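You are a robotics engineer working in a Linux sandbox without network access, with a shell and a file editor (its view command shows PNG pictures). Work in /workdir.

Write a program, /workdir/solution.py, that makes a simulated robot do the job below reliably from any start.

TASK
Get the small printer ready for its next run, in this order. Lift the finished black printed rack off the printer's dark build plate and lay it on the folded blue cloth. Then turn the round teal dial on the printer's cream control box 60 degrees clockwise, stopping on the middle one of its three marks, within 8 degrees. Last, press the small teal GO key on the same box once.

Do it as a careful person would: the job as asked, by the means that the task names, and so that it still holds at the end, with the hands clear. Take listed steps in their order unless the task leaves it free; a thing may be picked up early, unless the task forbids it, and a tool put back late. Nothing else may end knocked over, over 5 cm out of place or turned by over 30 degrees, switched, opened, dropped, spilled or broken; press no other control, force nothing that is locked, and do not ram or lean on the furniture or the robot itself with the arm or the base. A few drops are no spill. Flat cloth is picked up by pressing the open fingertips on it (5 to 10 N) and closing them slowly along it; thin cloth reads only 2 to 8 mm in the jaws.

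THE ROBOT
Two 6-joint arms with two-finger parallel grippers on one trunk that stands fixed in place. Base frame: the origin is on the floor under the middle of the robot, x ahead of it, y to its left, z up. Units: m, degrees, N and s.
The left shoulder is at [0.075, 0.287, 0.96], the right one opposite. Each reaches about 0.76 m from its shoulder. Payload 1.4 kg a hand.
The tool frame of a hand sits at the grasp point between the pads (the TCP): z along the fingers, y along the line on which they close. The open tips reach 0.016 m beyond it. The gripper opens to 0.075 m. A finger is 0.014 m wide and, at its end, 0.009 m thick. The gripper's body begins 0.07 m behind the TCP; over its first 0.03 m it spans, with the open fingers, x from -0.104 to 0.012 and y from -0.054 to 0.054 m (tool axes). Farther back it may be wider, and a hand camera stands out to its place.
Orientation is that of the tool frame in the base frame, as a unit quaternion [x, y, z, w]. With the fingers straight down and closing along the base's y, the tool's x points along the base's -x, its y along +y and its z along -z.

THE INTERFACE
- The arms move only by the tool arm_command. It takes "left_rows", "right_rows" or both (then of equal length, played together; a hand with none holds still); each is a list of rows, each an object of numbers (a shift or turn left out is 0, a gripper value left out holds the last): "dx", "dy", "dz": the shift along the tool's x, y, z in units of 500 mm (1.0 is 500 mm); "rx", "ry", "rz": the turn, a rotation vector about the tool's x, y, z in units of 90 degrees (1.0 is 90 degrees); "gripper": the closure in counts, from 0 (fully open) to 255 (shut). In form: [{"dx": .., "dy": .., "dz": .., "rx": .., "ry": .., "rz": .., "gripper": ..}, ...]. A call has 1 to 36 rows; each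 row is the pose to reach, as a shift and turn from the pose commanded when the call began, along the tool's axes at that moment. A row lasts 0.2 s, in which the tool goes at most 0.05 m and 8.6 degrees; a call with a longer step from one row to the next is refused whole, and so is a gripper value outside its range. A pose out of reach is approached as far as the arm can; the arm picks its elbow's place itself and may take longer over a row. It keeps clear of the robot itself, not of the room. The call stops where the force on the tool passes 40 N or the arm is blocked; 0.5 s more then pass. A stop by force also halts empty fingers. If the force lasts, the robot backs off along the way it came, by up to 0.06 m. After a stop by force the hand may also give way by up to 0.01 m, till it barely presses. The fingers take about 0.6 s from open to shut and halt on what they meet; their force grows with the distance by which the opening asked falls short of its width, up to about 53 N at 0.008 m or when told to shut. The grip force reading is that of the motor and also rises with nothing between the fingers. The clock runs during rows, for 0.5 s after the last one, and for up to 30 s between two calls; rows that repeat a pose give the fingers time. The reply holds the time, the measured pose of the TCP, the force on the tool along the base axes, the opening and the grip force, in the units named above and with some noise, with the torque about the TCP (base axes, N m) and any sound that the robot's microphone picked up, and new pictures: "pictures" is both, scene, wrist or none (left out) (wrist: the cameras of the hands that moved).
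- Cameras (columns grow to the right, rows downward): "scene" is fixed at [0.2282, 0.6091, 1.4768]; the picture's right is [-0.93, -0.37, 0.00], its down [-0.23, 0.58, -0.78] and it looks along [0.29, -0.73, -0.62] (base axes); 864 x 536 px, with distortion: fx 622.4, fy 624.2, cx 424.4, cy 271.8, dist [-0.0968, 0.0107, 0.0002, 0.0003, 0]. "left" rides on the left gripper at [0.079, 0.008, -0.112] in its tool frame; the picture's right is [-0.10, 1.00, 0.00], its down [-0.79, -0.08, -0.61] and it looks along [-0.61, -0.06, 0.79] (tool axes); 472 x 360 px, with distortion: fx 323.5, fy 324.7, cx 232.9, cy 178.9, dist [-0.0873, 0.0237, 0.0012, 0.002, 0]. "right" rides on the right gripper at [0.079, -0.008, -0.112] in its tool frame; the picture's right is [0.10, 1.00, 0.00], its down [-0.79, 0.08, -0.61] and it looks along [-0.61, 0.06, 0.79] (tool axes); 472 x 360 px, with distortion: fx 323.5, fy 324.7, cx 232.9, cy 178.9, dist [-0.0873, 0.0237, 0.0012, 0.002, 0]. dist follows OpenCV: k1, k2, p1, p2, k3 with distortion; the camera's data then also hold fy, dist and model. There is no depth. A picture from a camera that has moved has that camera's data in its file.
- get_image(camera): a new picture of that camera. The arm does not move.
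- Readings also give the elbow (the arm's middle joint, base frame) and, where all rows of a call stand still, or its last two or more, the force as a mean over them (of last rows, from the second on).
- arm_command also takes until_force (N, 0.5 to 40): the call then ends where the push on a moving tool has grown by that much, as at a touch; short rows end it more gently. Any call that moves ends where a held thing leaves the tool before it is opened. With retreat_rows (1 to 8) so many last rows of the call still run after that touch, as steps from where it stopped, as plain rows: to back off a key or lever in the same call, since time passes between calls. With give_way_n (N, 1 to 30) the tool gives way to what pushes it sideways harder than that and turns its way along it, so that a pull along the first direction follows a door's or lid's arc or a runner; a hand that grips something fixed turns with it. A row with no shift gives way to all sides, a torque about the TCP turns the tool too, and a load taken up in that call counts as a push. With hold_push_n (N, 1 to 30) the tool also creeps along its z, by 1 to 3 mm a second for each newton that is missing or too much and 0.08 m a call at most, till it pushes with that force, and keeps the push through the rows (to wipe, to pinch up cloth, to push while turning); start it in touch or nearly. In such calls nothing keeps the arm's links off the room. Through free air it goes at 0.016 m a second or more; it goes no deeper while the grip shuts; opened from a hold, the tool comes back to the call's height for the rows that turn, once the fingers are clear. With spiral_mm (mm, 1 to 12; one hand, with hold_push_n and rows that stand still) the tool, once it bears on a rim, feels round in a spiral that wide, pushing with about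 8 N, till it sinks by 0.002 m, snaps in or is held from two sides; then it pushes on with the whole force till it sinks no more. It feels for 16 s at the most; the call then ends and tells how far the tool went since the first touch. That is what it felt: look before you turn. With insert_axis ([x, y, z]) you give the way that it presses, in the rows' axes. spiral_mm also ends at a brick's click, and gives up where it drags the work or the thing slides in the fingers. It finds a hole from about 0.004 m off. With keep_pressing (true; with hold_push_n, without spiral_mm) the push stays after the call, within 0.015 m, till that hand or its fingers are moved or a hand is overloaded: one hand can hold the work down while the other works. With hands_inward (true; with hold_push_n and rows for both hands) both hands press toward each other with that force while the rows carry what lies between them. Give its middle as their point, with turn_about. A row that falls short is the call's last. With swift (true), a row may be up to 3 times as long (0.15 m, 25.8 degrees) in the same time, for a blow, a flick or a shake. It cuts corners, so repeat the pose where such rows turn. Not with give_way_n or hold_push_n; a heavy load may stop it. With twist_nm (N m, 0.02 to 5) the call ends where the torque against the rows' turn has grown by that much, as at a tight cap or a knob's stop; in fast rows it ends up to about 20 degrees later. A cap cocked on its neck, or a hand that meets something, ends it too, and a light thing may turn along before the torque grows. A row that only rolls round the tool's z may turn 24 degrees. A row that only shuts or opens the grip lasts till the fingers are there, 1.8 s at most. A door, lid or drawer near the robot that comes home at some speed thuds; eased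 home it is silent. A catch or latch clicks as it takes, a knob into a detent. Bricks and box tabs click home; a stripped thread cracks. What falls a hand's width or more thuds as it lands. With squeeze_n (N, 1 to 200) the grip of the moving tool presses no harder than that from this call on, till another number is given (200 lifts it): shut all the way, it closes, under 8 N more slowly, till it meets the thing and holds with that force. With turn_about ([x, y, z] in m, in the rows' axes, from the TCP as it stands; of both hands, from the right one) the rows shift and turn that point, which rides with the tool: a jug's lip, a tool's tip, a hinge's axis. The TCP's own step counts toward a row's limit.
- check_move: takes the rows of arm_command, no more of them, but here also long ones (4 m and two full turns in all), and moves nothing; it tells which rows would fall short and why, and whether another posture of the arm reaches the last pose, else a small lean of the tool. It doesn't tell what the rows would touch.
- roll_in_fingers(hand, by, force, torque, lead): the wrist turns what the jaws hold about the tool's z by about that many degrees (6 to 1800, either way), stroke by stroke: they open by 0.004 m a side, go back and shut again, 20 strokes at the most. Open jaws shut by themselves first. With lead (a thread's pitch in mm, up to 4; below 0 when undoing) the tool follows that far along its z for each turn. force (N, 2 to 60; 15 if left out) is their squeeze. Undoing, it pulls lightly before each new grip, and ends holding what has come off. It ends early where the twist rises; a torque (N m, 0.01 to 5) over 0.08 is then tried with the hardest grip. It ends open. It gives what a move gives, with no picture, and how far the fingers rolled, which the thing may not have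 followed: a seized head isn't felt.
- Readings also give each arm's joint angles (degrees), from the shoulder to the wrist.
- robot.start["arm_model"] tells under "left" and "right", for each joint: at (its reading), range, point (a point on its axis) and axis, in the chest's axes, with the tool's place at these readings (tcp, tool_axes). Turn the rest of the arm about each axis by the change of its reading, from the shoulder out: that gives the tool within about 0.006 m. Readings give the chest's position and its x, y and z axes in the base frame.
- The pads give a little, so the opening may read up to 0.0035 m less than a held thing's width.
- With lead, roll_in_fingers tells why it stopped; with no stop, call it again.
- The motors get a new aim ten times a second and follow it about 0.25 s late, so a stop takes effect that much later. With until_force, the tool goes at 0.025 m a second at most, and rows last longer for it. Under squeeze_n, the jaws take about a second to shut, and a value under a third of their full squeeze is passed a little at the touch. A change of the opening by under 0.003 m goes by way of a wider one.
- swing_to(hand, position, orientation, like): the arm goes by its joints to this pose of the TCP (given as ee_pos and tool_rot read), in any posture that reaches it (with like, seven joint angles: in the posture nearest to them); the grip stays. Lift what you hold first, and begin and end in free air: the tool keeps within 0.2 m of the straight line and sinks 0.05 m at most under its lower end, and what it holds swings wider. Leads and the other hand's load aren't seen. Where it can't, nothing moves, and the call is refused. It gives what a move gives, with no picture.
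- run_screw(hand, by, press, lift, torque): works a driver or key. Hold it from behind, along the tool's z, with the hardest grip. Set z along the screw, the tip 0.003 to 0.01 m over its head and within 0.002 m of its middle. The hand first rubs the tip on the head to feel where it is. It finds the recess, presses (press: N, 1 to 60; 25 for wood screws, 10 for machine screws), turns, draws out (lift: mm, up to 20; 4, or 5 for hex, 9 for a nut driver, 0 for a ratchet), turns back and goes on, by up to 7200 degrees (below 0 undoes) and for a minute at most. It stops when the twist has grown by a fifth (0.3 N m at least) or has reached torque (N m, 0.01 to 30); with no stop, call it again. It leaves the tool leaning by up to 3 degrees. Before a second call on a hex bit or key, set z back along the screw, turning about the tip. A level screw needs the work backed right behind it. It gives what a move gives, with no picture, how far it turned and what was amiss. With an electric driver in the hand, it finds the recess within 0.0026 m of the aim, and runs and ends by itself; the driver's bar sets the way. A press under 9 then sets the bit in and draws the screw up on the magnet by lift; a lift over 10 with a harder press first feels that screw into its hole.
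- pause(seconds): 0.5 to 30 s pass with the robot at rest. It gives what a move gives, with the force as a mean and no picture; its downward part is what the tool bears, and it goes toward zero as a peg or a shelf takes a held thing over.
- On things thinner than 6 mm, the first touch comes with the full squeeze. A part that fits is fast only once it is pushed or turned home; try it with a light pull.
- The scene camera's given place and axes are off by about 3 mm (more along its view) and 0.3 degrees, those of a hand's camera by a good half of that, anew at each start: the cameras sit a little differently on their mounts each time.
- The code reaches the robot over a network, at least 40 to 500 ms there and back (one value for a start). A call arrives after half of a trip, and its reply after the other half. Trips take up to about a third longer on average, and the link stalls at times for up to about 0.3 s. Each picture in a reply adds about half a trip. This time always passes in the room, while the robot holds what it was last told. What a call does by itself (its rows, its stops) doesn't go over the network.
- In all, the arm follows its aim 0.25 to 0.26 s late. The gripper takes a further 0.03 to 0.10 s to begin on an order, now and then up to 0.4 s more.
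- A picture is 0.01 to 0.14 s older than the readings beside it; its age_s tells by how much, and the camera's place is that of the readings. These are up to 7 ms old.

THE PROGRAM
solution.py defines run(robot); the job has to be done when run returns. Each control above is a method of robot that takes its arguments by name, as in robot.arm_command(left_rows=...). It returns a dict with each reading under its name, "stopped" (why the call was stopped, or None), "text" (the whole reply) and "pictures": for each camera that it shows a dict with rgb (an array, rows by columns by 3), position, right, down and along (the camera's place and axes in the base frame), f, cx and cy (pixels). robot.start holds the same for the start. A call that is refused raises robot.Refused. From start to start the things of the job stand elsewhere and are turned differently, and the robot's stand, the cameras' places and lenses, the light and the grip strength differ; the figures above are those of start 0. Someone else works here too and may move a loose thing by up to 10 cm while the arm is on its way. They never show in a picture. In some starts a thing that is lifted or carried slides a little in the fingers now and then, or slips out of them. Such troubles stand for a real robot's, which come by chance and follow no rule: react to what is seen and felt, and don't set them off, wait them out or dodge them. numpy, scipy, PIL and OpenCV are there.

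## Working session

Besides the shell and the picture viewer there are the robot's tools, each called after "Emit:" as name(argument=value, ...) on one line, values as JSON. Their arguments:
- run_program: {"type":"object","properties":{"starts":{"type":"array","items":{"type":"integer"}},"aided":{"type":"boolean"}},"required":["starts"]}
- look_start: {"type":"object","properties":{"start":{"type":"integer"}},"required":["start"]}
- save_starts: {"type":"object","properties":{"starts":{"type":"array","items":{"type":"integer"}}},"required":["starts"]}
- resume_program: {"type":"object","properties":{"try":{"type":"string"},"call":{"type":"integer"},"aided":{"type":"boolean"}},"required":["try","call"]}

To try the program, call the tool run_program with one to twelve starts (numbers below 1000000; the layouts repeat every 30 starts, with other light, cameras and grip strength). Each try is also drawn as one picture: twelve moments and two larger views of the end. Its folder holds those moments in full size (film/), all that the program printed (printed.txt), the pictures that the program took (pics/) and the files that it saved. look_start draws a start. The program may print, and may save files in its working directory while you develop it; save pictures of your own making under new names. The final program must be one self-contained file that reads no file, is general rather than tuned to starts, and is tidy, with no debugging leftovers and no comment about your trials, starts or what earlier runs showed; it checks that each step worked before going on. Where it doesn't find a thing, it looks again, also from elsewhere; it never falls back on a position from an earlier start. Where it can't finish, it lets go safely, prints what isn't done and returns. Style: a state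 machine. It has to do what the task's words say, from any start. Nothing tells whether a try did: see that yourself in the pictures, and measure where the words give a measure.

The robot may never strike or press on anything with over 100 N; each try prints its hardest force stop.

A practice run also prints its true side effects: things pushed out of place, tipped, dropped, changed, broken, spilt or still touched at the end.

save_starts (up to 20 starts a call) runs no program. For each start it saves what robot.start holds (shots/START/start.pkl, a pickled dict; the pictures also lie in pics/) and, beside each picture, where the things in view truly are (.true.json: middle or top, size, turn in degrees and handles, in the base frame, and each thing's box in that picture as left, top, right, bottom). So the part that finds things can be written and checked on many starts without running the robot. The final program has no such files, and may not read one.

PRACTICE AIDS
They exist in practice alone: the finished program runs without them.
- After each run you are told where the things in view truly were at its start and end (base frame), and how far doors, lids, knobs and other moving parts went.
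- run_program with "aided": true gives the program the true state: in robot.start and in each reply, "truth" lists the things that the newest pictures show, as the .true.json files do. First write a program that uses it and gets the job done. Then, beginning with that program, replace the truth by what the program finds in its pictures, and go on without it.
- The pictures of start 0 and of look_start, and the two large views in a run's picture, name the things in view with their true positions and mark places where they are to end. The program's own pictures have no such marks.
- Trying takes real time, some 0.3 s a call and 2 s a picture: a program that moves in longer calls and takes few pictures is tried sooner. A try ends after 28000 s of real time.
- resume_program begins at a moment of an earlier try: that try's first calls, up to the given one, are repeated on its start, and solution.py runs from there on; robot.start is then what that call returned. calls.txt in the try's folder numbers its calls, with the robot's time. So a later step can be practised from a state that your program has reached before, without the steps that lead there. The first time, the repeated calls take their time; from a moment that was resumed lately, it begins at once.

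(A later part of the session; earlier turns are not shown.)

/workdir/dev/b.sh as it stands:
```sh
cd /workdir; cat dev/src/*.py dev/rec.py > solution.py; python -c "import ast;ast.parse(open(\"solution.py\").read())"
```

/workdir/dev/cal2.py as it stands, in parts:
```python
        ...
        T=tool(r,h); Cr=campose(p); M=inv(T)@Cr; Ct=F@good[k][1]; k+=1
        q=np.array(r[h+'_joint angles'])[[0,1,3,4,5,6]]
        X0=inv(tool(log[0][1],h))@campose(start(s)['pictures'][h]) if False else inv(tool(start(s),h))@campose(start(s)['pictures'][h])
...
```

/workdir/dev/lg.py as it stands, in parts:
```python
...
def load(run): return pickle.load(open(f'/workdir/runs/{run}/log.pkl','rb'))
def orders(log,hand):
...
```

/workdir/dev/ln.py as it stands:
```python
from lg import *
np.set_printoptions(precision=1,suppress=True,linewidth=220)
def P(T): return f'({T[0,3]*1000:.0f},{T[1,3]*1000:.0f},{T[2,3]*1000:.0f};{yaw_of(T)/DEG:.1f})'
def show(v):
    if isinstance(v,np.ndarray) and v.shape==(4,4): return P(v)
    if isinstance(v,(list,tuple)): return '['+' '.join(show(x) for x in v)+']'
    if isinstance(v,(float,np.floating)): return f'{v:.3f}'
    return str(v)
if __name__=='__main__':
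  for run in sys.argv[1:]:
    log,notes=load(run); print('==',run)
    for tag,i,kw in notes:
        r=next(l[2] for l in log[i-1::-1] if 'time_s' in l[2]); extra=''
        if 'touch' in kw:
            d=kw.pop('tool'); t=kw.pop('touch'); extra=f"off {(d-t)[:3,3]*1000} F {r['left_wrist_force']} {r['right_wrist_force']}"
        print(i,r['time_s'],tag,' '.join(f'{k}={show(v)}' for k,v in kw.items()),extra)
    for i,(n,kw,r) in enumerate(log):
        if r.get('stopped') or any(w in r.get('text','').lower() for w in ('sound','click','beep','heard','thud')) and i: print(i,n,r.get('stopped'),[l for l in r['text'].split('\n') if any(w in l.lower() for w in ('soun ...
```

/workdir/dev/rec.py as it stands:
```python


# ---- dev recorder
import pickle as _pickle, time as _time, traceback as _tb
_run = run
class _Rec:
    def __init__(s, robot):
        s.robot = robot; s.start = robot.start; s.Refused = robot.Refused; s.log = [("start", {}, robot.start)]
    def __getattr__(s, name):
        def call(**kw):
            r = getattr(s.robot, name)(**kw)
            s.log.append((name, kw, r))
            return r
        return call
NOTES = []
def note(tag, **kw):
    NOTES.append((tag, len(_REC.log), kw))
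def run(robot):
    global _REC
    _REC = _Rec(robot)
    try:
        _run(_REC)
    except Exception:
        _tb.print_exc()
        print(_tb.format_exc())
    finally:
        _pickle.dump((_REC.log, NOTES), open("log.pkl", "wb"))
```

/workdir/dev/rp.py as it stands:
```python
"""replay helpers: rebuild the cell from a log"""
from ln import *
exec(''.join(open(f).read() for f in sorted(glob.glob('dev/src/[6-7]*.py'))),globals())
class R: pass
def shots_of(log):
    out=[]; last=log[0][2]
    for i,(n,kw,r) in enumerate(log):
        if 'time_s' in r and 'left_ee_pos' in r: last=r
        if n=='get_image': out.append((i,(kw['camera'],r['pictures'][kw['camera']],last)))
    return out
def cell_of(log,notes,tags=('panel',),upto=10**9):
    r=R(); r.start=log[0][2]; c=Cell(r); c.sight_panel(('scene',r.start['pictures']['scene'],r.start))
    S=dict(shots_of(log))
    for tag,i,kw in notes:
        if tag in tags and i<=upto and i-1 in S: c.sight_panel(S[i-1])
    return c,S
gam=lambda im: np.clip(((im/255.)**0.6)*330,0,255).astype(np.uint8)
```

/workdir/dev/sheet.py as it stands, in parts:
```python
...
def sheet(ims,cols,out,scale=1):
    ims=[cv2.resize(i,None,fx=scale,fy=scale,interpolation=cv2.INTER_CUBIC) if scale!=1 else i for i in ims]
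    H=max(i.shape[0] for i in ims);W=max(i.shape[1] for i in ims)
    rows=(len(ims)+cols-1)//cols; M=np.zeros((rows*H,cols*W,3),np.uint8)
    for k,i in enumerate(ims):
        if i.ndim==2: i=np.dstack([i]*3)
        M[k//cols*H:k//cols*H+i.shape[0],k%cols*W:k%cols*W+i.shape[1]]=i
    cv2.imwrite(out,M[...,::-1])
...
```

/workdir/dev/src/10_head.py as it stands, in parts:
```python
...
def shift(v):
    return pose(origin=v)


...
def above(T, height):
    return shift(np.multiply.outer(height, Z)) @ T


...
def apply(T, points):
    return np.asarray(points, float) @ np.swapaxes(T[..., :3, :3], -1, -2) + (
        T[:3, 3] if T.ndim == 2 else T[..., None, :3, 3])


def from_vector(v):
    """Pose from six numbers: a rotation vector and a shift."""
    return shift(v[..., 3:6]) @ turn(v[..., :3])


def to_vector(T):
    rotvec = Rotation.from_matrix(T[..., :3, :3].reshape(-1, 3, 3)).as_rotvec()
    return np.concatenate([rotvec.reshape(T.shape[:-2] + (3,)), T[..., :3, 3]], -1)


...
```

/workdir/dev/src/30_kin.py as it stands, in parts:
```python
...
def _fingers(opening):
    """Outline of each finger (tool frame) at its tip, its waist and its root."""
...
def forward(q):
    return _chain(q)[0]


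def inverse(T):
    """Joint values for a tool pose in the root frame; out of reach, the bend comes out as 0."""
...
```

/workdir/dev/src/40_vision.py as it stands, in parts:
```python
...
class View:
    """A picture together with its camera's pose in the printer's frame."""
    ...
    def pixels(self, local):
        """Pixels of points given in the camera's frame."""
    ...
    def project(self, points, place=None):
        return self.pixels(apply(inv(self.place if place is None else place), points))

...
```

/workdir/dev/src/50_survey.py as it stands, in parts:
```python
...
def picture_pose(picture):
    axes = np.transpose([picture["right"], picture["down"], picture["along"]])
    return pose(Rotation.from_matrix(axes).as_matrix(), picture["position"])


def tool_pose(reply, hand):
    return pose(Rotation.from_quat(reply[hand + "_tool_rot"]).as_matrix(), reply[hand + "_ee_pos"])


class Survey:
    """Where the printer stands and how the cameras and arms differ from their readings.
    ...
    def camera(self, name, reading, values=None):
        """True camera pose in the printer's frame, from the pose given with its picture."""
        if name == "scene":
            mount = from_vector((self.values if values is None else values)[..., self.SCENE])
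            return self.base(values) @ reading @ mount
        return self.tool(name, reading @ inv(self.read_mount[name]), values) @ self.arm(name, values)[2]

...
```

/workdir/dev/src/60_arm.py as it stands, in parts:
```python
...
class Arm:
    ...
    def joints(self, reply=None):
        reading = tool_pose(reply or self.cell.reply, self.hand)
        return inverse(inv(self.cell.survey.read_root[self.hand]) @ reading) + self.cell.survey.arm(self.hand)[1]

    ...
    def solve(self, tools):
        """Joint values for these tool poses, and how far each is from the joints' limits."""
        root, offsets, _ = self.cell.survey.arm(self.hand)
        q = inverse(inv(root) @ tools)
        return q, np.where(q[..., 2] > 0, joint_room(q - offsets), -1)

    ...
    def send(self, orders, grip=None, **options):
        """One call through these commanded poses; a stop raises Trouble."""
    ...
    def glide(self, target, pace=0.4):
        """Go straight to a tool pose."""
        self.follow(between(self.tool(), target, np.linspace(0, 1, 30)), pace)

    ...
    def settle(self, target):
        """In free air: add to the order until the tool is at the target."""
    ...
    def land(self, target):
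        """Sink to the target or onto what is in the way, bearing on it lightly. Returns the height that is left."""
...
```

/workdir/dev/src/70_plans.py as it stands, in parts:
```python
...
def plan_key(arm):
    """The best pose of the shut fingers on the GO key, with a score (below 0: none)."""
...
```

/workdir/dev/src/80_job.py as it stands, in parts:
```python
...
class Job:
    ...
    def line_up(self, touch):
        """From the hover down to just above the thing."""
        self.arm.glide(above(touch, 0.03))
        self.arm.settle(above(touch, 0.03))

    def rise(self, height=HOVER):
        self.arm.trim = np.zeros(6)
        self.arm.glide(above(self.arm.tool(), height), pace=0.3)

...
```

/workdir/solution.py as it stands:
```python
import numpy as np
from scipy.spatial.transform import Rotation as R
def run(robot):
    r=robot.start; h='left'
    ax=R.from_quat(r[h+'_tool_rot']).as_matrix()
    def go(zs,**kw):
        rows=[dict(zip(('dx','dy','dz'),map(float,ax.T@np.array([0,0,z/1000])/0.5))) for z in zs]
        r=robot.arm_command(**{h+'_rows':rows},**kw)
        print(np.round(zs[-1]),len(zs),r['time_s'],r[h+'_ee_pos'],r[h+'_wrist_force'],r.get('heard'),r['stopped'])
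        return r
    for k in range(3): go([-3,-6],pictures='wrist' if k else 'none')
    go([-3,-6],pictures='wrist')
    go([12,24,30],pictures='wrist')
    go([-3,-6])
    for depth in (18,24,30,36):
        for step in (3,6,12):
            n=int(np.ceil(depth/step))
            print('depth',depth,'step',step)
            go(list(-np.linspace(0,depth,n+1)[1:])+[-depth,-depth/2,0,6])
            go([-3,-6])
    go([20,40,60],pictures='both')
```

Emit:
resume_program(try="012_start5", call=126)

```text
start 5: the program ran to its end; ended at 300 s after 31 calls; force stops 1, the hardest at 40 N; side effects: none; picture: runs/013_start5/film.png
truly, at the start (base frame, m): printed tool rack middle [0.71, -0.1, 0.86], turned -38.0 degrees; folded cleaning cloth middle [0.399, 0.171, 0.77], turned -178.0 degrees; small printer dial middle [0.57, 0.017, 0.803], turned to 0.0 degrees (shut 0.0, open 120.0); go key middle [0.597, -0.023, 0.794], slid to -0.0 (shut 0.0, open 0.002); usb stick middle [0.403, 0.424, 0.764], turned -25.0 degrees; small printer feed tube middle [0.691, 0.158, 1.117]; small printer type key middle [0.62, -0.003, 0.805], slid to -0.0 (shut 0.0, open 0.002); crimson pla spool middle [0.59, 0.379, 0.81], turned -25.0 degrees; brass nozzle middle [0.454, 0.475, 0.769], turned -45.0 degrees
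truly, at the end (base frame, m): printed tool rack middle [0.396, 0.164, 0.79], turned 38.0 degrees; folded cleaning cloth middle [0.399, 0.171, 0.77], turned -178.0 degrees; small printer dial middle [0.57, 0.017, 0.803], turned to 58.4 degrees (shut 0.0, open 120.0); go key middle [0.597, -0.023, 0.794], slid to -0.0 (shut 0.0, open 0.002); small printer type key middle [0.62, -0.003, 0.805], slid to -0.0 (shut 0.0, open 0.002); small printer bed middle [0.787, -0.07, 0.837], slid to 0.0001 (shut 0.0, open 0.17); slate build plate middle [0.791, -0.072, 0.849], turned -45.0 degrees; small printer power switch middle [0.735, 0.187, 0.85], turned to 12.0 degrees (shut -12.0, open 12.0); small printer head middle [0.788, 0.073, 0.984], slid to 0.0 (shut -0.015, open 0.21); small printer beam middle [0.832, 0.057, 0.986], slid to 0.0 (shut -0.08, open 0.08); small printer feed tube middle [0.691, 0.158, 1.117]; curved print scrap middle [0.899, 0.158, 0.762], turned -45.0 degrees; crimson pla spool middle [0.59, 0.379, 0.81], turned -25.0 degrees; small printer head cable middle [0.767, 0.137, 1.186]; large printer cord middle [0.94, -0.246, 0.717]
truly, parts that move: small printer dial turns from 0 (shut) to 120 (open) degrees: 0 at the start, 0 to 58.4 on the way, 58.4 at the end; go key slides from 0 (shut) to 2 (open) mm: -0 at the start, -0 to 2 on the way, -0 at the end; small printer type key slides from 0 (shut) to 2 (open) mm: -0 at the start, -0 to -0 on the way, -0 at the end; dryer dial turns from 0 (shut) to 120 (open) degrees: 0 at the start, 0 to 0 on the way, 0 at the end; dryer start key slides from 0 (shut) to 2 (open) mm: -0 at the start, -0 to -0 on the way, -0 at the end; small printer bed slides from 0 (shut) to 170 (open) mm: 0 at the start, 0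 to 0.1 on the way, 0.1 at the end; small printer head slides from -15 (shut) to 210 (open) mm: 0 at the start, 0 to 0 on the way, 0 at the end; small printer beam slides from -80 (shut) to 80 (open) mm: 0 at the start, 0 to 0 on the way, 0 at the end
-6 2 244.6 [0.5902, -0.0318, 0.821] [1.4, -2.0, 1.7] None None
-6 2 245.9 [0.5913, -0.0327, 0.8196] [-1.0, 0.8, 2.2] None None
-6 2 247.3 [0.5928, -0.0323, 0.8179] [-1.6, 0.5, 4.5] click, click None
-6 2 248.8 [0.5937, -0.033, 0.8173] [-2.7, 2.8, 7.0] click None
30 3 250.4 [0.5913, -0.0313, 0.8202] [-0.2, 0.6, -2.1] None None
-6 2 251.8 [0.5911, -0.0316, 0.8204] [1.9, -1.0, 0.7] None None
depth 18 step 3
6 10 254.6 [0.5916, -0.0301, 0.8208] [2.6, -2.9, -2.2] click None
-6 2 255.8 [0.5909, -0.0311, 0.8202] [0.6, -0.2, 0.1] None None
depth 18 step 6
6 7 258.1 [0.5913, -0.0306, 0.8208] [1.1, -0.1, -1.4] click, click None
-6 2 259.3 [0.5913, -0.0306, 0.8204] [4.2, -3.2, 0.2] None None
depth 18 step 12
6 6 261.3 [0.5905, -0.0298, 0.8205] [-7.9, 6.6, 0.0] click None
-6 2 262.5 [0.5908, -0.0298, 0.8206] [10.2, -8.3, 0.4] None None
depth 24 step 3
6 12 265.7 [0.5905, -0.0302, 0.8208] [-4.6, 4.3, -0.9] click, click, click, click None
-6 2 267.0 [0.5906, -0.0301, 0.8208] [0.6, -0.9, -0.7] None None
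depth 24 step 6
6 8 269.4 [0.5901, -0.03, 0.8209] [-2.0, 0.9, -2.1] click, click, click None
-6 2 270.6 [0.5902, -0.0298, 0.8201] [1.6, -1.3, 1.7] None None
depth 24 step 12
6 6 271.9 [0.5932, -0.0311, 0.8202] [0.3, -0.7, 2.6] click, click, click, click stopped in row 3 (left hand): the force on the tool passed its limit at 40 N (the readings are from after the stop); the commanded pose is now the measured one
-6 2 273.1 [0.5936, -0.0313, 0.8197] [3.6, -2.8, 2.4] None None
depth 30 step 3
6 14 276.8 [0.5962, -0.0342, 0.82] [-1.9, 2.2, -1.1] click, click None
-6 2 278.0 [0.5962, -0.0344, 0.8193] [-5.3, 2.8, 1.5] None None
depth 30 step 6
6 9 280.6 [0.5958, -0.0352, 0.8187] [-1.2, 0.7, -1.0] None None
-6 2 281.8 [0.5952, -0.0353, 0.8184] [0.4, 0.0, 0.9] None None
depth 30 step 12
6 7 284.0 [0.5942, -0.0358, 0.8186] [-8.3, 5.1, 0.2] None None
-6 2 285.3 [0.594, -0.0358, 0.8185] [-2.2, 1.0, -0.6] None None
depth 36 step 3
6 16 289.4 [0.5932, -0.0366, 0.8188] [3.5, -3.7, -1.4] None None
-6 2 290.6 [0.5933, -0.0367, 0.8181] [2.7, -3.0, 0.4] None None
depth 36 step 6
6 10 293.4 [0.5931, -0.0374, 0.8171] [-0.7, -1.3, -1.4] None None
-6 2 294.7 [0.593, -0.0375, 0.8167] [-1.9, -0.4, 1.1] None None
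depth 36 step 12
6 7 296.9 [0.5934, -0.0379, 0.8165] [-0.9, 0.4, -1.1] None None
-6 2 298.1 [0.5936, -0.0379, 0.8159] [1.6, -1.9, -0.1] None None
60 3 299.6 [0.5885, -0.0321, 0.8579] [-1.3, 0.3, -2.6] None None
```

```bash
cd /workdir; ls runs/013_start5/pics | tail -20; cat dev/sheet.py
```

```text
157_left.json
157_left.png
158_left.json
158_left.png
159_left.json
159_left.png
161_left.json
161_left.png
190_left.json
190_left.png
190_scene.json
190_scene.png
import sys,pickle,numpy as np,cv2
def sheet(ims,cols,out,scale=1):
    ims=[cv2.resize(i,None,fx=scale,fy=scale,interpolation=cv2.INTER_CUBIC) if scale!=1 else i for i in ims]
    H=max(i.shape[0] for i in ims);W=max(i.shape[1] for i in ims)
    rows=(len(ims)+cols-1)//cols; M=np.zeros((rows*H,cols*W,3),np.uint8)
    for k,i in enumerate(ims):
        if i.ndim==2: i=np.dstack([i]*3)
        M[k//cols*H:k//cols*H+i.shape[0],k%cols*W:k%cols*W+i.shape[1]]=i
    cv2.imwrite(out,M[...,::-1])
def pics(run,cams=('left','right')):
    log=pickle.load(open(f'/workdir/runs/{run}/log.pkl','rb'))
    return [(e[0],c,p,e[1]) for e in log for c,p in (e[1].get('pictures') or {}).items() if c in cams]
if __name__=='__main__':
    P=pics(sys.argv[1],sys.argv[2].split(','))
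    sheet([p[2]['rgb'] for p in P],int(sys.argv[3]),'/workdir/dev/z.png',float(sys.argv[4]) if len(sys.argv)>4 else 1)
    print([p[0] for p in P])
```

```bash
cd /workdir; python - <<'E'
import sys; sys.path.insert(0,'dev')
from sheet import *
import glob
fs=[f'runs/013_start5/pics/{n}_left.png' for n in (157,158,159,161)]
ims=[cv2.imread(f)[...,::-1] for f in fs]
ims=[np.clip(((i[110:290,130:350]/255.)**0.6)*300,0,255).astype(np.uint8) for i in ims]
sheet(ims,2,'dev/z.png',3)
E
```

```text
(no output)
```

View /workdir/dev/z.png

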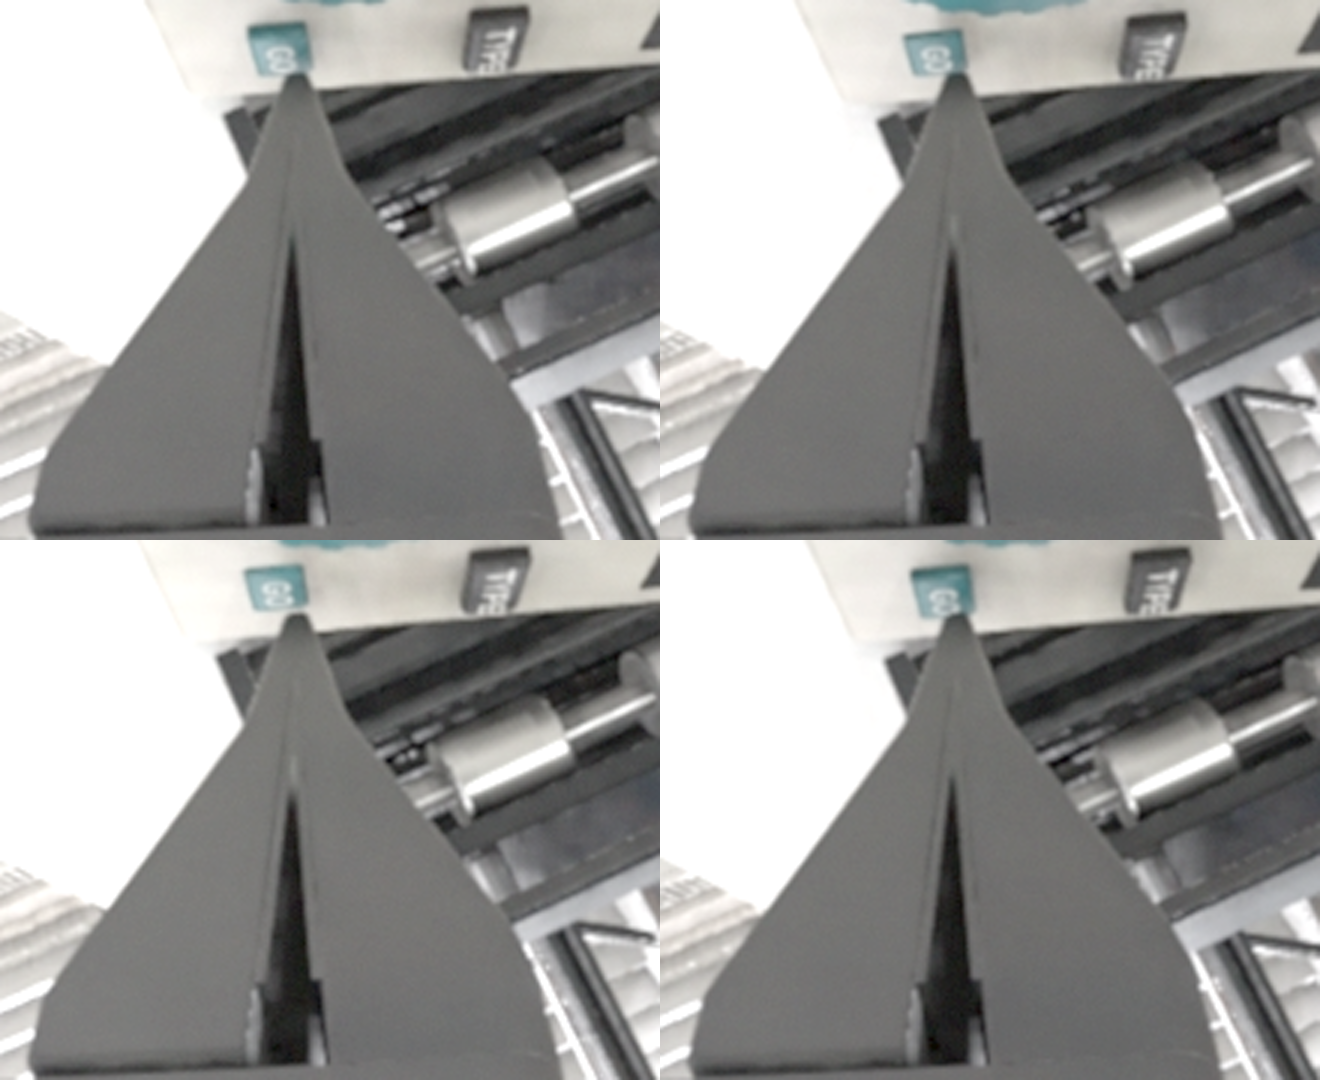

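```bash
cd /workdir; cat runs/013_start5/pics/157_left.json; cat > /tmp/a.py <<'E'
import sys,json; sys.path.insert(0,'dev')
from rp import *
from sheet import sheet
log,notes=load('012_start5'); c,S=cell_of(log,notes,('panel','pointer'),upto=126)
ims=[]
for n in (157,158,159,161):
    p=json.load(open(f'runs/013_start5/pics/{n}_left.json')); p['rgb']=cv2.imread(f'runs/013_start5/pics/{n}_left.png')[...,::-1]
    v=View(p,c.survey.camera('left',picture_pose(p)))
    K=5; x0,y0=180,100
    im=cv2.resize(gam(v.rgb[y0:y0+100,x0:x0+130]*0.8),None,fx=K,fy=K,interpolation=cv2.INTER_CUBIC)
    def draw(px,col):
        cv2.polylines(im,[np.int32((px-(x0,y0)+0.5)*K)],True,col,1)
    for part in PANEL_PARTS[2:]: draw(v.project(part[4:]),(255,0,0))
    mount=c.survey.arm('left')[2]
    for f in _fingers(0): draw(v.pixels(apply(inv(mount),f[0])),(255,255,0)); draw(v.pixels(apply(inv(mount),f[1])),(0,255,0))
    tool=v.place@inv(mount); print(apply(inv(PANEL)@tool,[0.007,0,0.016])*1000)
    ims.append(im)
sheet(ims,2,'dev/z.png')
E
python /tmp/a.py
```

```text
{"position": [0.4914, 0.0546, 0.8591], "right": [0.6907, 0.6193, 0.3733], "down": [-0.0861, -0.4421, 0.8929], "along": [0.718, -0.6489, -0.252], "f": 323.5, "cx": 232.9, "cy": 178.9, "fy": 324.7, "dist": [-0.0873, 0.0237, 0.0012, 0.002, 0], "model": "radial", "age_s": 0.048}Traceback (most recent call last):
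  File "/tmp/a.py", line 15, in <module>
    for f in _fingers(0): draw(v.pixels(apply(inv(mount),f[0])),(255,255,0)); draw(v.pixels(apply(inv(mount),f[1])),(0,255,0))
             ^^^^^^^^
NameError: name '_fingers' is not defined
```

View /workdir/dev/z.png

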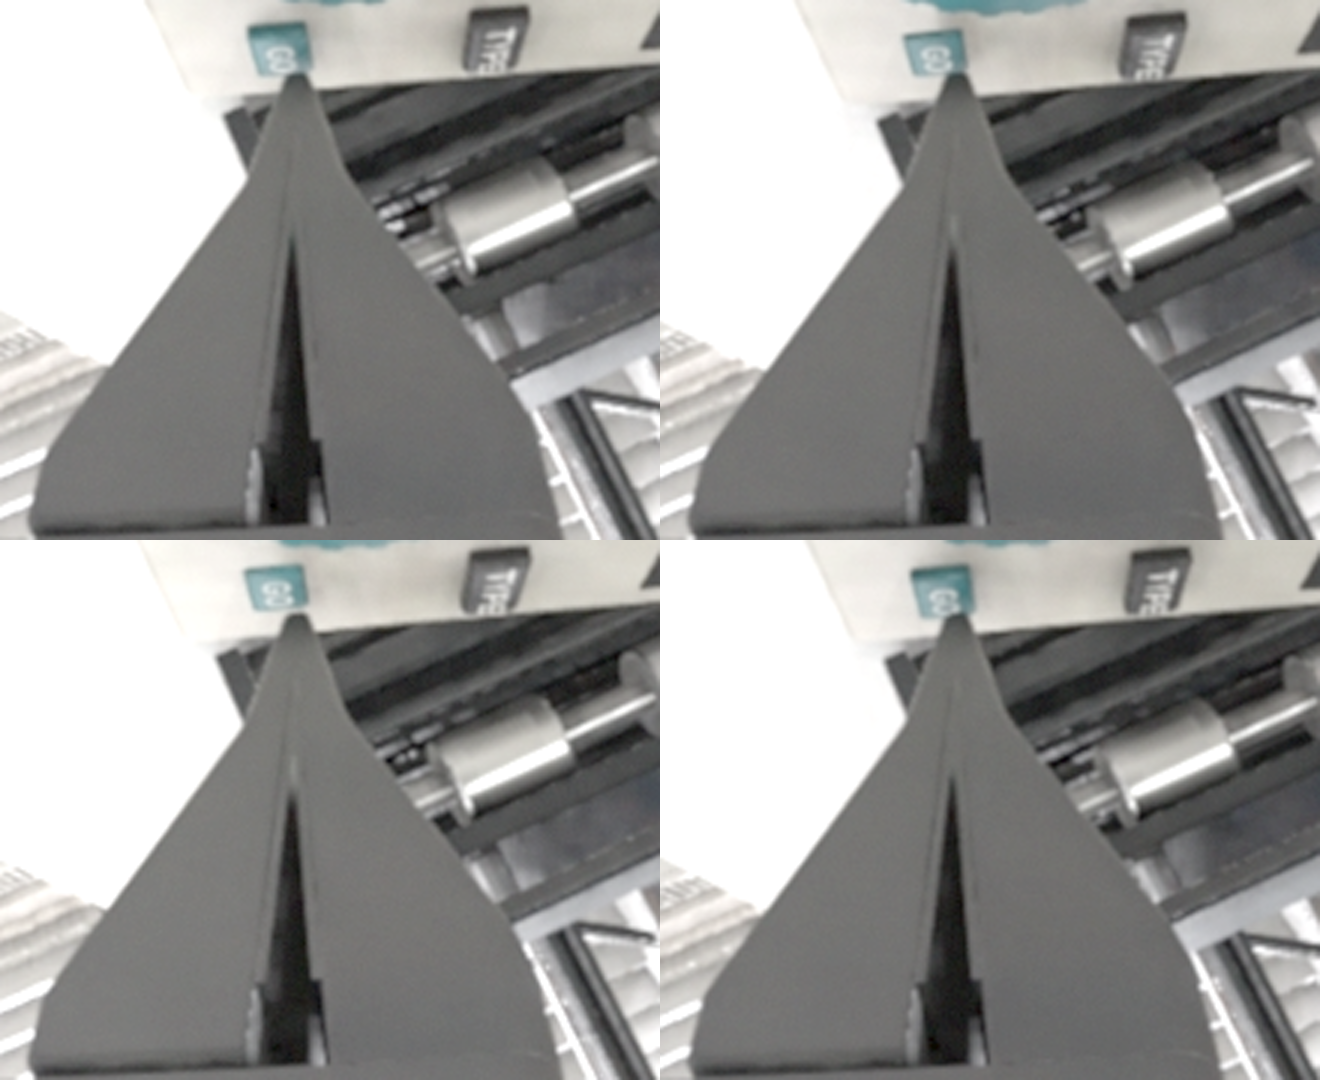

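```bash
cd /workdir; sed -i 's/^from rp import \*/from rp import *\nimport t1; _fingers=t1._fingers/' /tmp/a.py; python /tmp/a.py
```

```text
[-11.3 -51.6   4.1]
[-10.3 -52.6   2.2]
[-10.3 -53.7   1.9]
[ -9.7 -50.7   4.6]
```

View /workdir/dev/z.png

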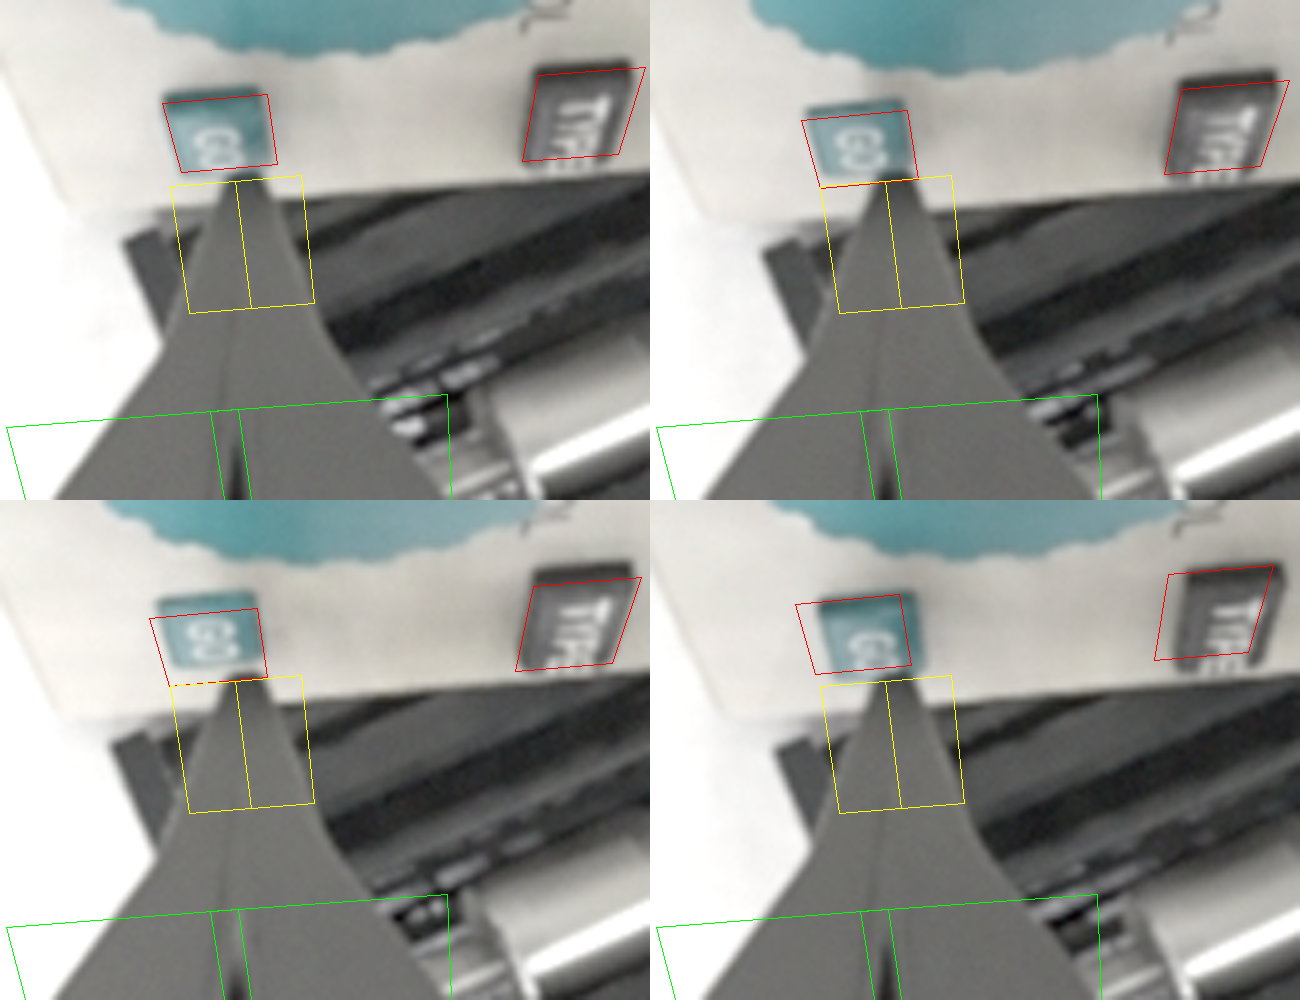

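```bash
cd /workdir; cat > dev/mkres.py <<'E'
"""python dev/mkres.py RUN CALL tail.py : solution.py that resumes RUN at CALL with its calibration, runs experiment(job)"""
from rp import *
import base64
run,call,tail=sys.argv[1],int(sys.argv[2]),sys.argv[3]
log,notes=load(run); c,S=cell_of(log,notes,('panel','pointer'),upto=call+1)
st=dict(survey=c.survey.__dict__,order={},cloth=None,rack=None)
for hand in HANDS:
    o=tool_pose(log[0][2],hand)
    for name,kw,r in log[1:call+1]:
        rows=kw.get(hand+'_rows')
        if rows:
            o=o@from_vector(np.array([rows[-1].get(k,0) for k in ('rx','ry','rz','dx','dy','dz')])*np.repeat([90*DEG,0.5],3))
            if r['stopped']: o=tool_pose(r,hand)
    st['order'][hand]=o
for tag,i,kw in notes:
    if i<=call+1:
        if tag=='cloth': st['cloth']=kw['cloth']
        if tag in('hover','laid'): st['rack']=kw['rack']
        if tag=='racks': st['rack']=kw['fits'][0][0]
src=''.join(open(f).read() for f in sorted(glob.glob('dev/src/*.py')))
src+=f'''
import pickle,base64
STATE=pickle.loads(base64.b64decode({base64.b64encode(pickle.dumps(st))!r}))
def _sv(self,start): self.__dict__.update(STATE['survey'])
Survey.__init__=_sv
def run(robot):
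    job=Job(robot)
    for h,a in job.cell.arms.items(): a.order=STATE['order'][h]
    job.cell.cloth,job.cell.rack=STATE['cloth'],STATE['rack']
    np.set_printoptions(precision=1,suppress=True,linewidth=200)
    experiment(job)
'''+open(tail).read()+open('dev/rec.py').read()
open('solution.py','w').write(src)
E
cat > dev/xk1.py <<'E'
def experiment(job):
    cell=job.cell; arm=job.arm=cell.arms['left']
    touch=plan_key(arm)[1]
    def st(tag):
        r=cell.reply; t=inv(PANEL)@arm.tool()
        print(tag,r['time_s'],'tip',(apply(t,[0.007,0,0.016])-GO_KEY)*1000,'bear %.1f'%((tool_pose(r,arm.hand)[2,3]-arm.order[2,3])*1000),'F',r[arm.hand+'_wrist_force'],r.get('heard'))
    def pause(s):
        cell.reply=cell.robot.pause(seconds=s); st('  pause')
    arm.glide(above(touch,0.02)); 
    t2=touch@shift((0,0,0)); t2=shift(PANEL[:3,1]*0.004)@touch
    arm.settle(above(t2,0.012)); st('ready'); pause(2); pause(2)
    for k in range(10):
        arm.send(above(arm.order,np.array([-0.002,-0.004]))); st('down'); pause(2)
    for k in range(8):
        arm.send(above(arm.order,np.array([0.002,0.004]))); st('up'); pause(2)
    job.rise()
E
python dev/mkres.py 012_start5 126 dev/xk1.py
```

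```text
(no output)
```

Emit:
resume_program(try="012_start5", call=126)

```text
start 5: the program ran to its end; ended at 334 s after 46 calls; force stops 0; side effects: none; picture: runs/014_start5/film.png
truly, at the start (base frame, m): printed tool rack middle [0.71, -0.1, 0.86], turned -38.0 degrees; folded cleaning cloth middle [0.399, 0.171, 0.77], turned -178.0 degrees; small printer dial middle [0.57, 0.017, 0.803], turned to 0.0 degrees (shut 0.0, open 120.0); go key middle [0.597, -0.023, 0.794], slid to -0.0 (shut 0.0, open 0.002); usb stick middle [0.403, 0.424, 0.764], turned -25.0 degrees; small printer feed tube middle [0.691, 0.158, 1.117]; small printer type key middle [0.62, -0.003, 0.805], slid to -0.0 (shut 0.0, open 0.002); crimson pla spool middle [0.59, 0.379, 0.81], turned -25.0 degrees; brass nozzle middle [0.454, 0.475, 0.769], turned -45.0 degrees
truly, at the end (base frame, m): printed tool rack middle [0.396, 0.164, 0.79], turned 38.0 degrees; folded cleaning cloth middle [0.399, 0.171, 0.77], turned -178.0 degrees; small printer dial middle [0.57, 0.017, 0.803], turned to 58.4 degrees (shut 0.0, open 120.0); go key middle [0.597, -0.023, 0.794], slid to -0.0 (shut 0.0, open 0.002); small printer type key middle [0.62, -0.003, 0.805], slid to -0.0 (shut 0.0, open 0.002); small printer bed middle [0.787, -0.07, 0.837], slid to 0.0001 (shut 0.0, open 0.17); slate build plate middle [0.791, -0.072, 0.849], turned -45.0 degrees; small printer power switch middle [0.735, 0.187, 0.85], turned to 12.0 degrees (shut -12.0, open 12.0); small printer head middle [0.788, 0.073, 0.984], slid to 0.0 (shut -0.015, open 0.21); small printer beam middle [0.832, 0.057, 0.986], slid to 0.0 (shut -0.08, open 0.08); small printer feed tube middle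 [0.691, 0.158, 1.117]; curved print scrap middle [0.899, 0.158, 0.762], turned -45.0 degrees; crimson pla spool middle [0.59, 0.379, 0.81], turned -25.0 degrees; small printer head cable middle [0.767, 0.137, 1.186]; large printer cord middle [0.94, -0.246, 0.717]
truly, parts that move: small printer dial turns from 0 (shut) to 120 (open) degrees: 0 at the start, 0 to 58.4 on the way, 58.4 at the end; go key slides from 0 (shut) to 2 (open) mm: -0 at the start, -0 to 2 on the way, -0 at the end; small printer type key slides from 0 (shut) to 2 (open) mm: -0 at the start, -0 to -0 on the way, -0 at the end; small printer bed slides from 0 (shut) to 170 (open) mm: 0.1 at the start, 0.1 to 0.1 on the way, 0.1 at the end; small printer power switch turns from -12 (shut) to 12 (open) degrees: 12 at the start, 12 to 12 on the way, 12 at the end; small printer head slides from -15 (shut) to 210 (open) mm: 0 at the start, 0 to 0 on the way, 0 at the end; small printer beam slides from -80 (shut) to 80 (open) mm: 0 at the start, 0 to 0 on the way, 0 at the end
  3.2 11.4] bear 5.9 F [-0.9, -0.3, 0.4] None
  pause 258.1 tip [ 3.9  3.2 10.9] bear 5.4 F [1.2, 0.3, 0.7] None
down 259.3 tip [ 4.4  2.2 11. ] bear 9.7 F [0.5, -0.4, 2.0] None
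  pause 262.1 tip [ 4.3  2.4 10.7] bear 9.4 F [1.0, -0.1, 1.5] None
down 263.4 tip [2.8 2.7 7.1] bear 9.5 F [-2.9, 3.0, 1.8] None
  pause 266.2 tip [2.8 2.8 7.1] bear 9.4 F [-1.5, 0.7, 1.0] None
down 267.5 tip [1.9 2.1 3.9] bear 10.1 F [1.4, -1.3, 1.4] None
  pause 270.3 tip [1.7 2.4 3.6] bear 9.8 F [-0.6, 1.0, 1.4] None
down 271.6 tip [1.  1.5 1.7] bear 11.8 F [-4.7, 3.2, 1.5] None
  pause 274.4 tip [1.1 1.4 1.8] bear 11.9 F [0.0, 0.6, 1.9] None
down 275.6 tip [0.8 0.6 1. ] bear 15.1 F [0.4, 0.1, 2.9] click
  pause 278.4 tip [0.9 0.6 0.9] bear 15.0 F [0.6, -0.1, 3.1] None
down 279.8 tip [ 0.4 -0.4  0.9] bear 18.8 F [3.8, -4.3, 3.6] None
  pause 282.6 tip [ 0.5 -0.2  0.4] bear 18.4 F [0.8, 0.0, 4.0] None
down 283.8 tip [ 1.  -0.9 -0.3] bear 21.9 F [-1.9, 0.8, 4.8] click
  pause 286.6 tip [ 1.2 -1.  -0.1] bear 22.1 F [-0.8, 0.4, 4.7] None
down 287.9 tip [ 1.2 -1.9 -0.7] bear 25.6 F [-7.2, 5.1, 4.6] None
  pause 290.7 tip [ 1.2 -2.3 -0.5] bear 25.8 F [-1.6, 0.5, 6.2] None
down 291.9 tip [ 0.8 -3.9 -0.4] bear 29.7 F [-1.0, -1.2, 5.7] None
  pause 294.7 tip [ 1.2 -4.4 -0.7] bear 29.6 F [-3.6, 1.8, 6.7] None
down 295.9 tip [ 0.6 -5.8 -0.6] bear 33.5 F [-1.7, 0.5, 6.6] None
  pause 298.8 tip [ 0.7 -5.9 -0.8] bear 33.4 F [-1.5, 0.3, 7.1] None
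up 300.0 tip [ 1.3 -5.7 -0.7] bear 29.7 F [-1.3, 1.1, 5.1] None
  pause 302.8 tip [ 1.  -5.8 -0.8] bear 29.5 F [-3.4, 1.3, 5.6] None
up 304.0 tip [ 1.4 -6.1 -0.7] bear 25.7 F [-1.5, -0.1, 3.8] None
  pause 306.9 tip [ 1.4 -6.1 -0.7] bear 25.7 F [-1.0, 0.7, 4.1] None
up 308.1 tip [ 1.2 -5.9 -0.7] bear 21.6 F [-6.8, 5.4, 4.0] None
  pause 310.9 tip [ 1.2 -6.  -0.5] bear 21.8 F [-4.7, 2.9, 4.7] None
up 312.1 tip [ 1.5 -5.9  0.4] bear 18.8 F [0.1, -0.3, 2.6] None
  pause 315.0 tip [ 1.6 -5.7  0.2] bear 18.6 F [-3.2, 0.7, 2.8] None
up 316.3 tip [ 1.7 -5.7  0.9] bear 15.3 F [-4.4, 2.4, 1.6] None
  pause 319.1 tip [ 1.7 -5.7  0.9] bear 15.3 F [-4.9, 2.9, 1.1] None
up 320.4 tip [ 2.  -6.   1.1] bear 11.6 F [-1.6, 0.3, 0.4] None
  pause 323.2 tip [ 2.1 -6.   1.3] bear 11.8 F [-1.2, 0.3, 0.8] None
up 324.4 tip [ 1.2 -5.1  1.8] bear 8.0 F [-3.6, 2.2, -1.5] click
  pause 327.3 tip [ 1.9 -4.7  2. ] bear 8.4 F [-1.6, 0.8, 1.7] None
up 328.5 tip [ 1.8 -2.2  2.3] bear 4.6 F [-3.2, 2.4, -0.2] click
  pause 331.3 tip [ 1.8 -2.2  2.5] bear 4.8 F [-3.3, 1.8, -0.6] None
```

```bash
cd /workdir; cat > dev/k3.py <<'E'
from rp import *
def jac(q):
    T=forward(q); Tn=forward(q+1e-5*np.eye(6))
    return np.c_[(Tn[:,:3,3]-T[:3,3]),to_vector(Tn@inv(T))[:,:3]].T/1e-5
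for run,hand in [('012_start5','left'),('012_start4','right'),('012_start9','right'),('012_start6','right')]:
    log,notes=load(run); L=[];Tq=[]
    for i,name,qo,qm,path,r in orders(log,hand):
        if name!='pause' or qm[2]<20*DEG: continue
        W=np.r_[r[hand+'_wrist_force'],r[hand+'_ft_torque']]
        L.append(qm-qo); Tq.append(jac(qm).T@W)
    L=np.array(L);Tq=np.array(Tq)
    K=(L*Tq).sum(0)/(L*L).sum(0)
    np.set_printoptions(precision=2)
    print(run,len(L),'K',K,'corr',np.array([np.corrcoef(L[:,j],Tq[:,j])[0,1] for j in range(6)]),'rms tq',np.sqrt((Tq**2).mean(0)),'lag deg',np.sqrt((L**2).mean(0))/DEG)
E
python dev/k3.py
```

```text
012_start5 26 K [ 63.27 -23.67  84.05 -10.    -1.22  10.23] corr [ 0.61 -0.74  0.66 -0.   -0.09  0.18] rms tq [0.34 0.48 1.11 0.89 0.13 0.14] lag deg [0.17 0.7  0.52 0.38 0.45 0.24]
012_start4 23 K [  8.35  -1.99  49.54 -36.85  -2.15  -6.53] corr [ 0.05 -0.07  0.67 -0.32 -0.03 -0.06] rms tq [0.84 0.55 1.07 0.9  0.42 0.18] lag deg [0.19 0.87 0.68 0.43 0.42 0.27]
012_start9 17 K [26.47  7.53 74.82 -6.06 -3.26  3.32] corr [ 0.3   0.22  0.84 -0.07 -0.14  0.13] rms tq [0.35 0.53 1.02 0.89 0.16 0.13] lag deg [0.23 0.88 0.6  0.63 0.39 0.33]
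012_start6 28 K [95.75 12.16 25.93 10.41 11.65  8.3 ] corr [0.42 0.16 0.33 0.07 0.39 0.45] rms tq [0.75 0.58 0.91 0.74 0.2  0.16] lag deg [0.19 0.7  0.48 0.46 0.38 0.37]
```

```bash
cd /workdir; cat > dev/k4.py <<'E'
from rp import *
import re,base64
def jac(q):
    T=forward(q); Tn=forward(q+1e-5*np.eye(6))
    return np.c_[(Tn[:,:3,3]-T[:3,3]),to_vector(Tn@inv(T))[:,:3]].T/1e-5
def state(run):
    s=open(f'runs/{run}/solution.py').read(); return pickle.loads(base64.b64decode(re.search(r"b64decode\(b'([^']*)'",s).group(1)))
def orders2(run,hand):
    log,notes=load(run); st=state(run); R=inv(st['survey']['read_root'][hand]); o=st['order'][hand]; out=[]
    for i,(name,kw,r) in enumerate(log):
        rows=kw.get(hand+'_rows')
        if rows:
            o=o@from_vector(np.array([rows[-1].get(k,0) for k in ('rx','ry','rz','dx','dy','dz')])*np.repeat([90*DEG,0.5],3))
            if r['stopped']: o=tool_pose(r,hand)
        if hand+'_ee_pos' in r: out.append((i,name,inverse(R@o),inverse(R@tool_pose(r,hand)),r))
    return out
if __name__=='__main__':
  np.set_printoptions(precision=2,formatter={'float':lambda v:f'{v:5.2f}'})
  hand=sys.argv[2]
  for i,name,qo,qm,r in orders2(sys.argv[1],hand):
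    if name=='pause':
        W=np.r_[r[hand+'_wrist_force'],r[hand+'_ft_torque']]
        print(i,'q',qm/DEG,'lag',(qm-qo)/DEG,'tq',jac(qm).T@W, 'ja',r[hand+'_joint angles'])
E
python dev/k4.py 014_start5 left
```

```text
8 q [-35.69 61.05 40.99 23.77  9.40 18.00] lag [ 0.05 -0.22 -0.87  0.85 -0.27  0.16] tq [-0.44 -0.12  0.05  0.12 -0.09 -0.03] ja [35.7, 60.9, 0.0, 55.1, 23.6, 99.4, -18.0]
9 q [-35.68 61.07 41.08 23.67  9.39 18.01] lag [ 0.06 -0.20 -0.79  0.74 -0.28  0.16] tq [ 0.50 -0.48 -0.42 -0.20  0.14  0.12] ja [35.7, 60.9, 0.0, 55.1, 23.6, 99.4, -18.0]
11 q [-35.62 61.09 41.13 23.35  9.27 18.05] lag [ 0.12 -0.48 -1.08  1.08 -0.40  0.20] tq [ 0.28 -0.94 -0.71 -0.29  0.10  0.06] ja [35.7, 61.0, 0.0, 55.1, 23.2, 99.4, -18.0]
13 q [-35.63 61.36 41.49 22.83  9.26 18.03] lag [ 0.11 -0.52 -1.05  1.20 -0.40  0.18] tq [-0.12 -0.29  0.15  0.30  0.02  0.01] ja [35.7, 61.2, 0.0, 55.5, 22.7, 99.4, -18.0]
15 q [-35.63 61.66 41.79 22.12  9.28 18.04] lag [ 0.11 -0.54 -1.05  1.11 -0.39  0.20] tq [ 0.34 -0.63 -0.17  0.11  0.17  0.05] ja [35.7, 61.5, 0.0, 55.9, 21.9, 99.4, -18.0]
17 q [-35.67 61.72 42.32 21.15  9.41 17.92] lag [ 0.07 -0.82 -0.81  0.77 -0.26  0.07] tq [ 0.30 -1.00 -0.52 -0.07  0.11  0.06] ja [35.7, 61.6, 0.0, 56.2, 21.2, 99.4, -18.0]
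19 q [-35.65 61.77 42.57 20.58  9.31 17.98] lag [ 0.09 -1.13 -0.81  0.81 -0.36  0.13] tq [ 0.10 -1.83 -1.18 -0.39  0.07  0.08] ja [35.7, 61.7, 0.0, 56.4, 20.7, 99.4, -18.0]
21 q [-35.73 61.88 42.61 20.24  9.49 17.98] lag [ 0.01 -1.37 -1.00  1.06 -0.17  0.14] tq [ 0.22 -2.40 -1.55 -0.54  0.14  0.11] ja [35.7, 61.7, 0.0, 56.6, 20.1, 99.4, -18.0]
23 q [-35.75 61.98 42.64 19.87  9.78 18.03] lag [-0.01 -1.64 -1.20  1.28  0.11  0.19] tq [-0.07 -2.57 -1.37 -0.28  0.12  0.08] ja [35.7, 61.9, 0.0, 56.6, 19.8, 99.7, -18.0]
25 q [-35.75 62.02 42.84 19.25  9.74 18.00] lag [-0.01 -1.99 -1.19  1.24  0.07  0.15] tq [-0.27 -3.38 -1.74 -0.33  0.09  0.04] ja [35.8, 61.9, 0.0, 56.8, 19.2, 99.7, -18.0]
27 q [-35.80 62.20 42.79 18.64  9.86 17.98] lag [-0.06 -2.20 -1.42  1.19  0.19  0.13] tq [-0.23 -3.30 -1.24  0.13  0.18  0.03] ja [35.8, 62.0, 0.0, 56.9, 18.5, 99.8, -18.0]
29 q [-35.90 62.19 43.12 17.85 10.01 17.93] lag [-0.16 -2.61 -1.24  0.96  0.34  0.08] tq [-0.34 -3.95 -2.12 -0.48  0.13  0.08] ja [35.9, 62.1, 0.0, 57.0, 17.8, 99.9, -18.0]
31 q [-35.88 62.06 43.42 17.56 10.05 17.86] lag [-0.14 -2.34 -0.79  0.12  0.38  0.02] tq [-0.48 -2.76 -1.02  0.11  0.07  0.05] ja [35.9, 62.1, 0.0, 57.0, 17.8, 100.0, -18.0]
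33 q [-35.85 62.14 43.21 17.68 10.03 17.88] lag [-0.12 -1.86 -0.82 -0.33  0.36  0.04] tq [ 0.02 -2.23 -1.12 -0.20  0.11  0.05] ja [35.9, 62.1, 0.0, 57.0, 17.8, 100.0, -18.0]
35 q [-35.91 62.25 42.93 18.00 10.12 17.96] lag [-0.17 -1.38 -0.91 -0.59  0.45  0.11] tq [-0.04 -2.16 -0.38  0.40  0.20 -0.01] ja [35.9, 62.0, 0.0, 57.0, 17.8, 100.0, -18.0]
37 q [-35.88 62.08 43.06 18.03 10.10 17.98] lag [-0.14 -1.17 -0.56 -1.15  0.43  0.14] tq [-0.66 -1.38 -0.35  0.13 -0.05 -0.10] ja [35.9, 62.0, 0.0, 57.0, 17.9, 100.0, -18.0]
39 q [-35.86 61.98 43.08 18.09  9.98 17.96] lag [-0.12 -0.91 -0.30 -1.68  0.31  0.11] tq [-0.06  0.04  1.00  0.90  0.15 -0.06] ja [35.9, 62.0, 0.0, 56.8, 18.2, 100.0, -18.0]
41 q [-35.84 62.04 42.85 18.26  9.96 17.97] lag [-0.10 -0.50 -0.27 -2.12  0.29  0.13] tq [-0.20 -0.40 -0.07  0.05  0.02 -0.04] ja [35.9, 62.0, 0.0, 56.7, 18.3, 100.0, -18.0]
43 q [-35.87 61.94 42.73 18.84 10.01 18.03] lag [-0.14 -0.26 -0.11 -2.17  0.35  0.19] tq [-0.07 -0.86 -0.25  0.06  0.13  0.00] ja [35.9, 61.9, 0.0, 56.6, 18.7, 100.0, -18.0]
45 q [-35.82 61.88 42.32 20.09  9.85 18.02] lag [-0.08  0.00 -0.22 -1.55  0.18  0.17] tq [-0.10  0.78  1.10  0.72  0.08 -0.06] ja [35.8, 61.9, 0.0, 56.1, 20.2, 99.9, -18.0]
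```

```bash
cd /workdir; cat > dev/xk2.py <<'E'
def experiment(job):
    cell=job.cell; arm=job.arm=cell.arms[HAND]
    touch=plan_key(arm)[1]
    def tip(): return (apply(inv(PANEL)@arm.tool(),[0.007,0,0.016])-GO_KEY)*1000
    def st(tag):
        r=cell.reply
        return f"{tag} {tip()} {r.get('heard') or ''} |"
    def push(forces,K4):
        q=arm.joints(); root=cell.survey.arm(arm.hand)[0]
        p=lambda q: apply(root@forward(q),[[0.007,0,0.016]])[...,0,:]
        J=(p(q+1e-5*np.eye(6))-p(q))/1e-5
        dq=-(J@PANEL[:3,2])/np.array([80,80,80,K4,10,10])
        R=cell.survey.read_root[arm.hand]; q0=inverse(inv(R)@arm.order)
        arm.send(R@forward(q0+np.outer(forces,dq)))
    print('pitch',np.degrees(np.arcsin(-(inv(PANEL)@touch)[2,2])), 'q',arm.solve(touch)[0]/DEG)
    for K4 in (10,20,40):
      for rep in range(2):
        job.rise(0.03); job.line_up(touch)
        arm.glide(above(touch,0.008),pace=0.2); arm.settle(above(touch,0.008))
        s=f'K4 {K4} '+st('r'); arm.land(above(touch,0.002)); s+=st('l')
        for k in range(3):
            push([1,2],K4); s+=st('p')
        push([-3,-6,-8],K4); s+=st('u')
        print(s)
    job.rise()
E
(echo "HAND='left'"; cat dev/xk2.py) > /tmp/t.py; python dev/mkres.py 012_start5 126 /tmp/t.py
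```

```text
(no output)
```

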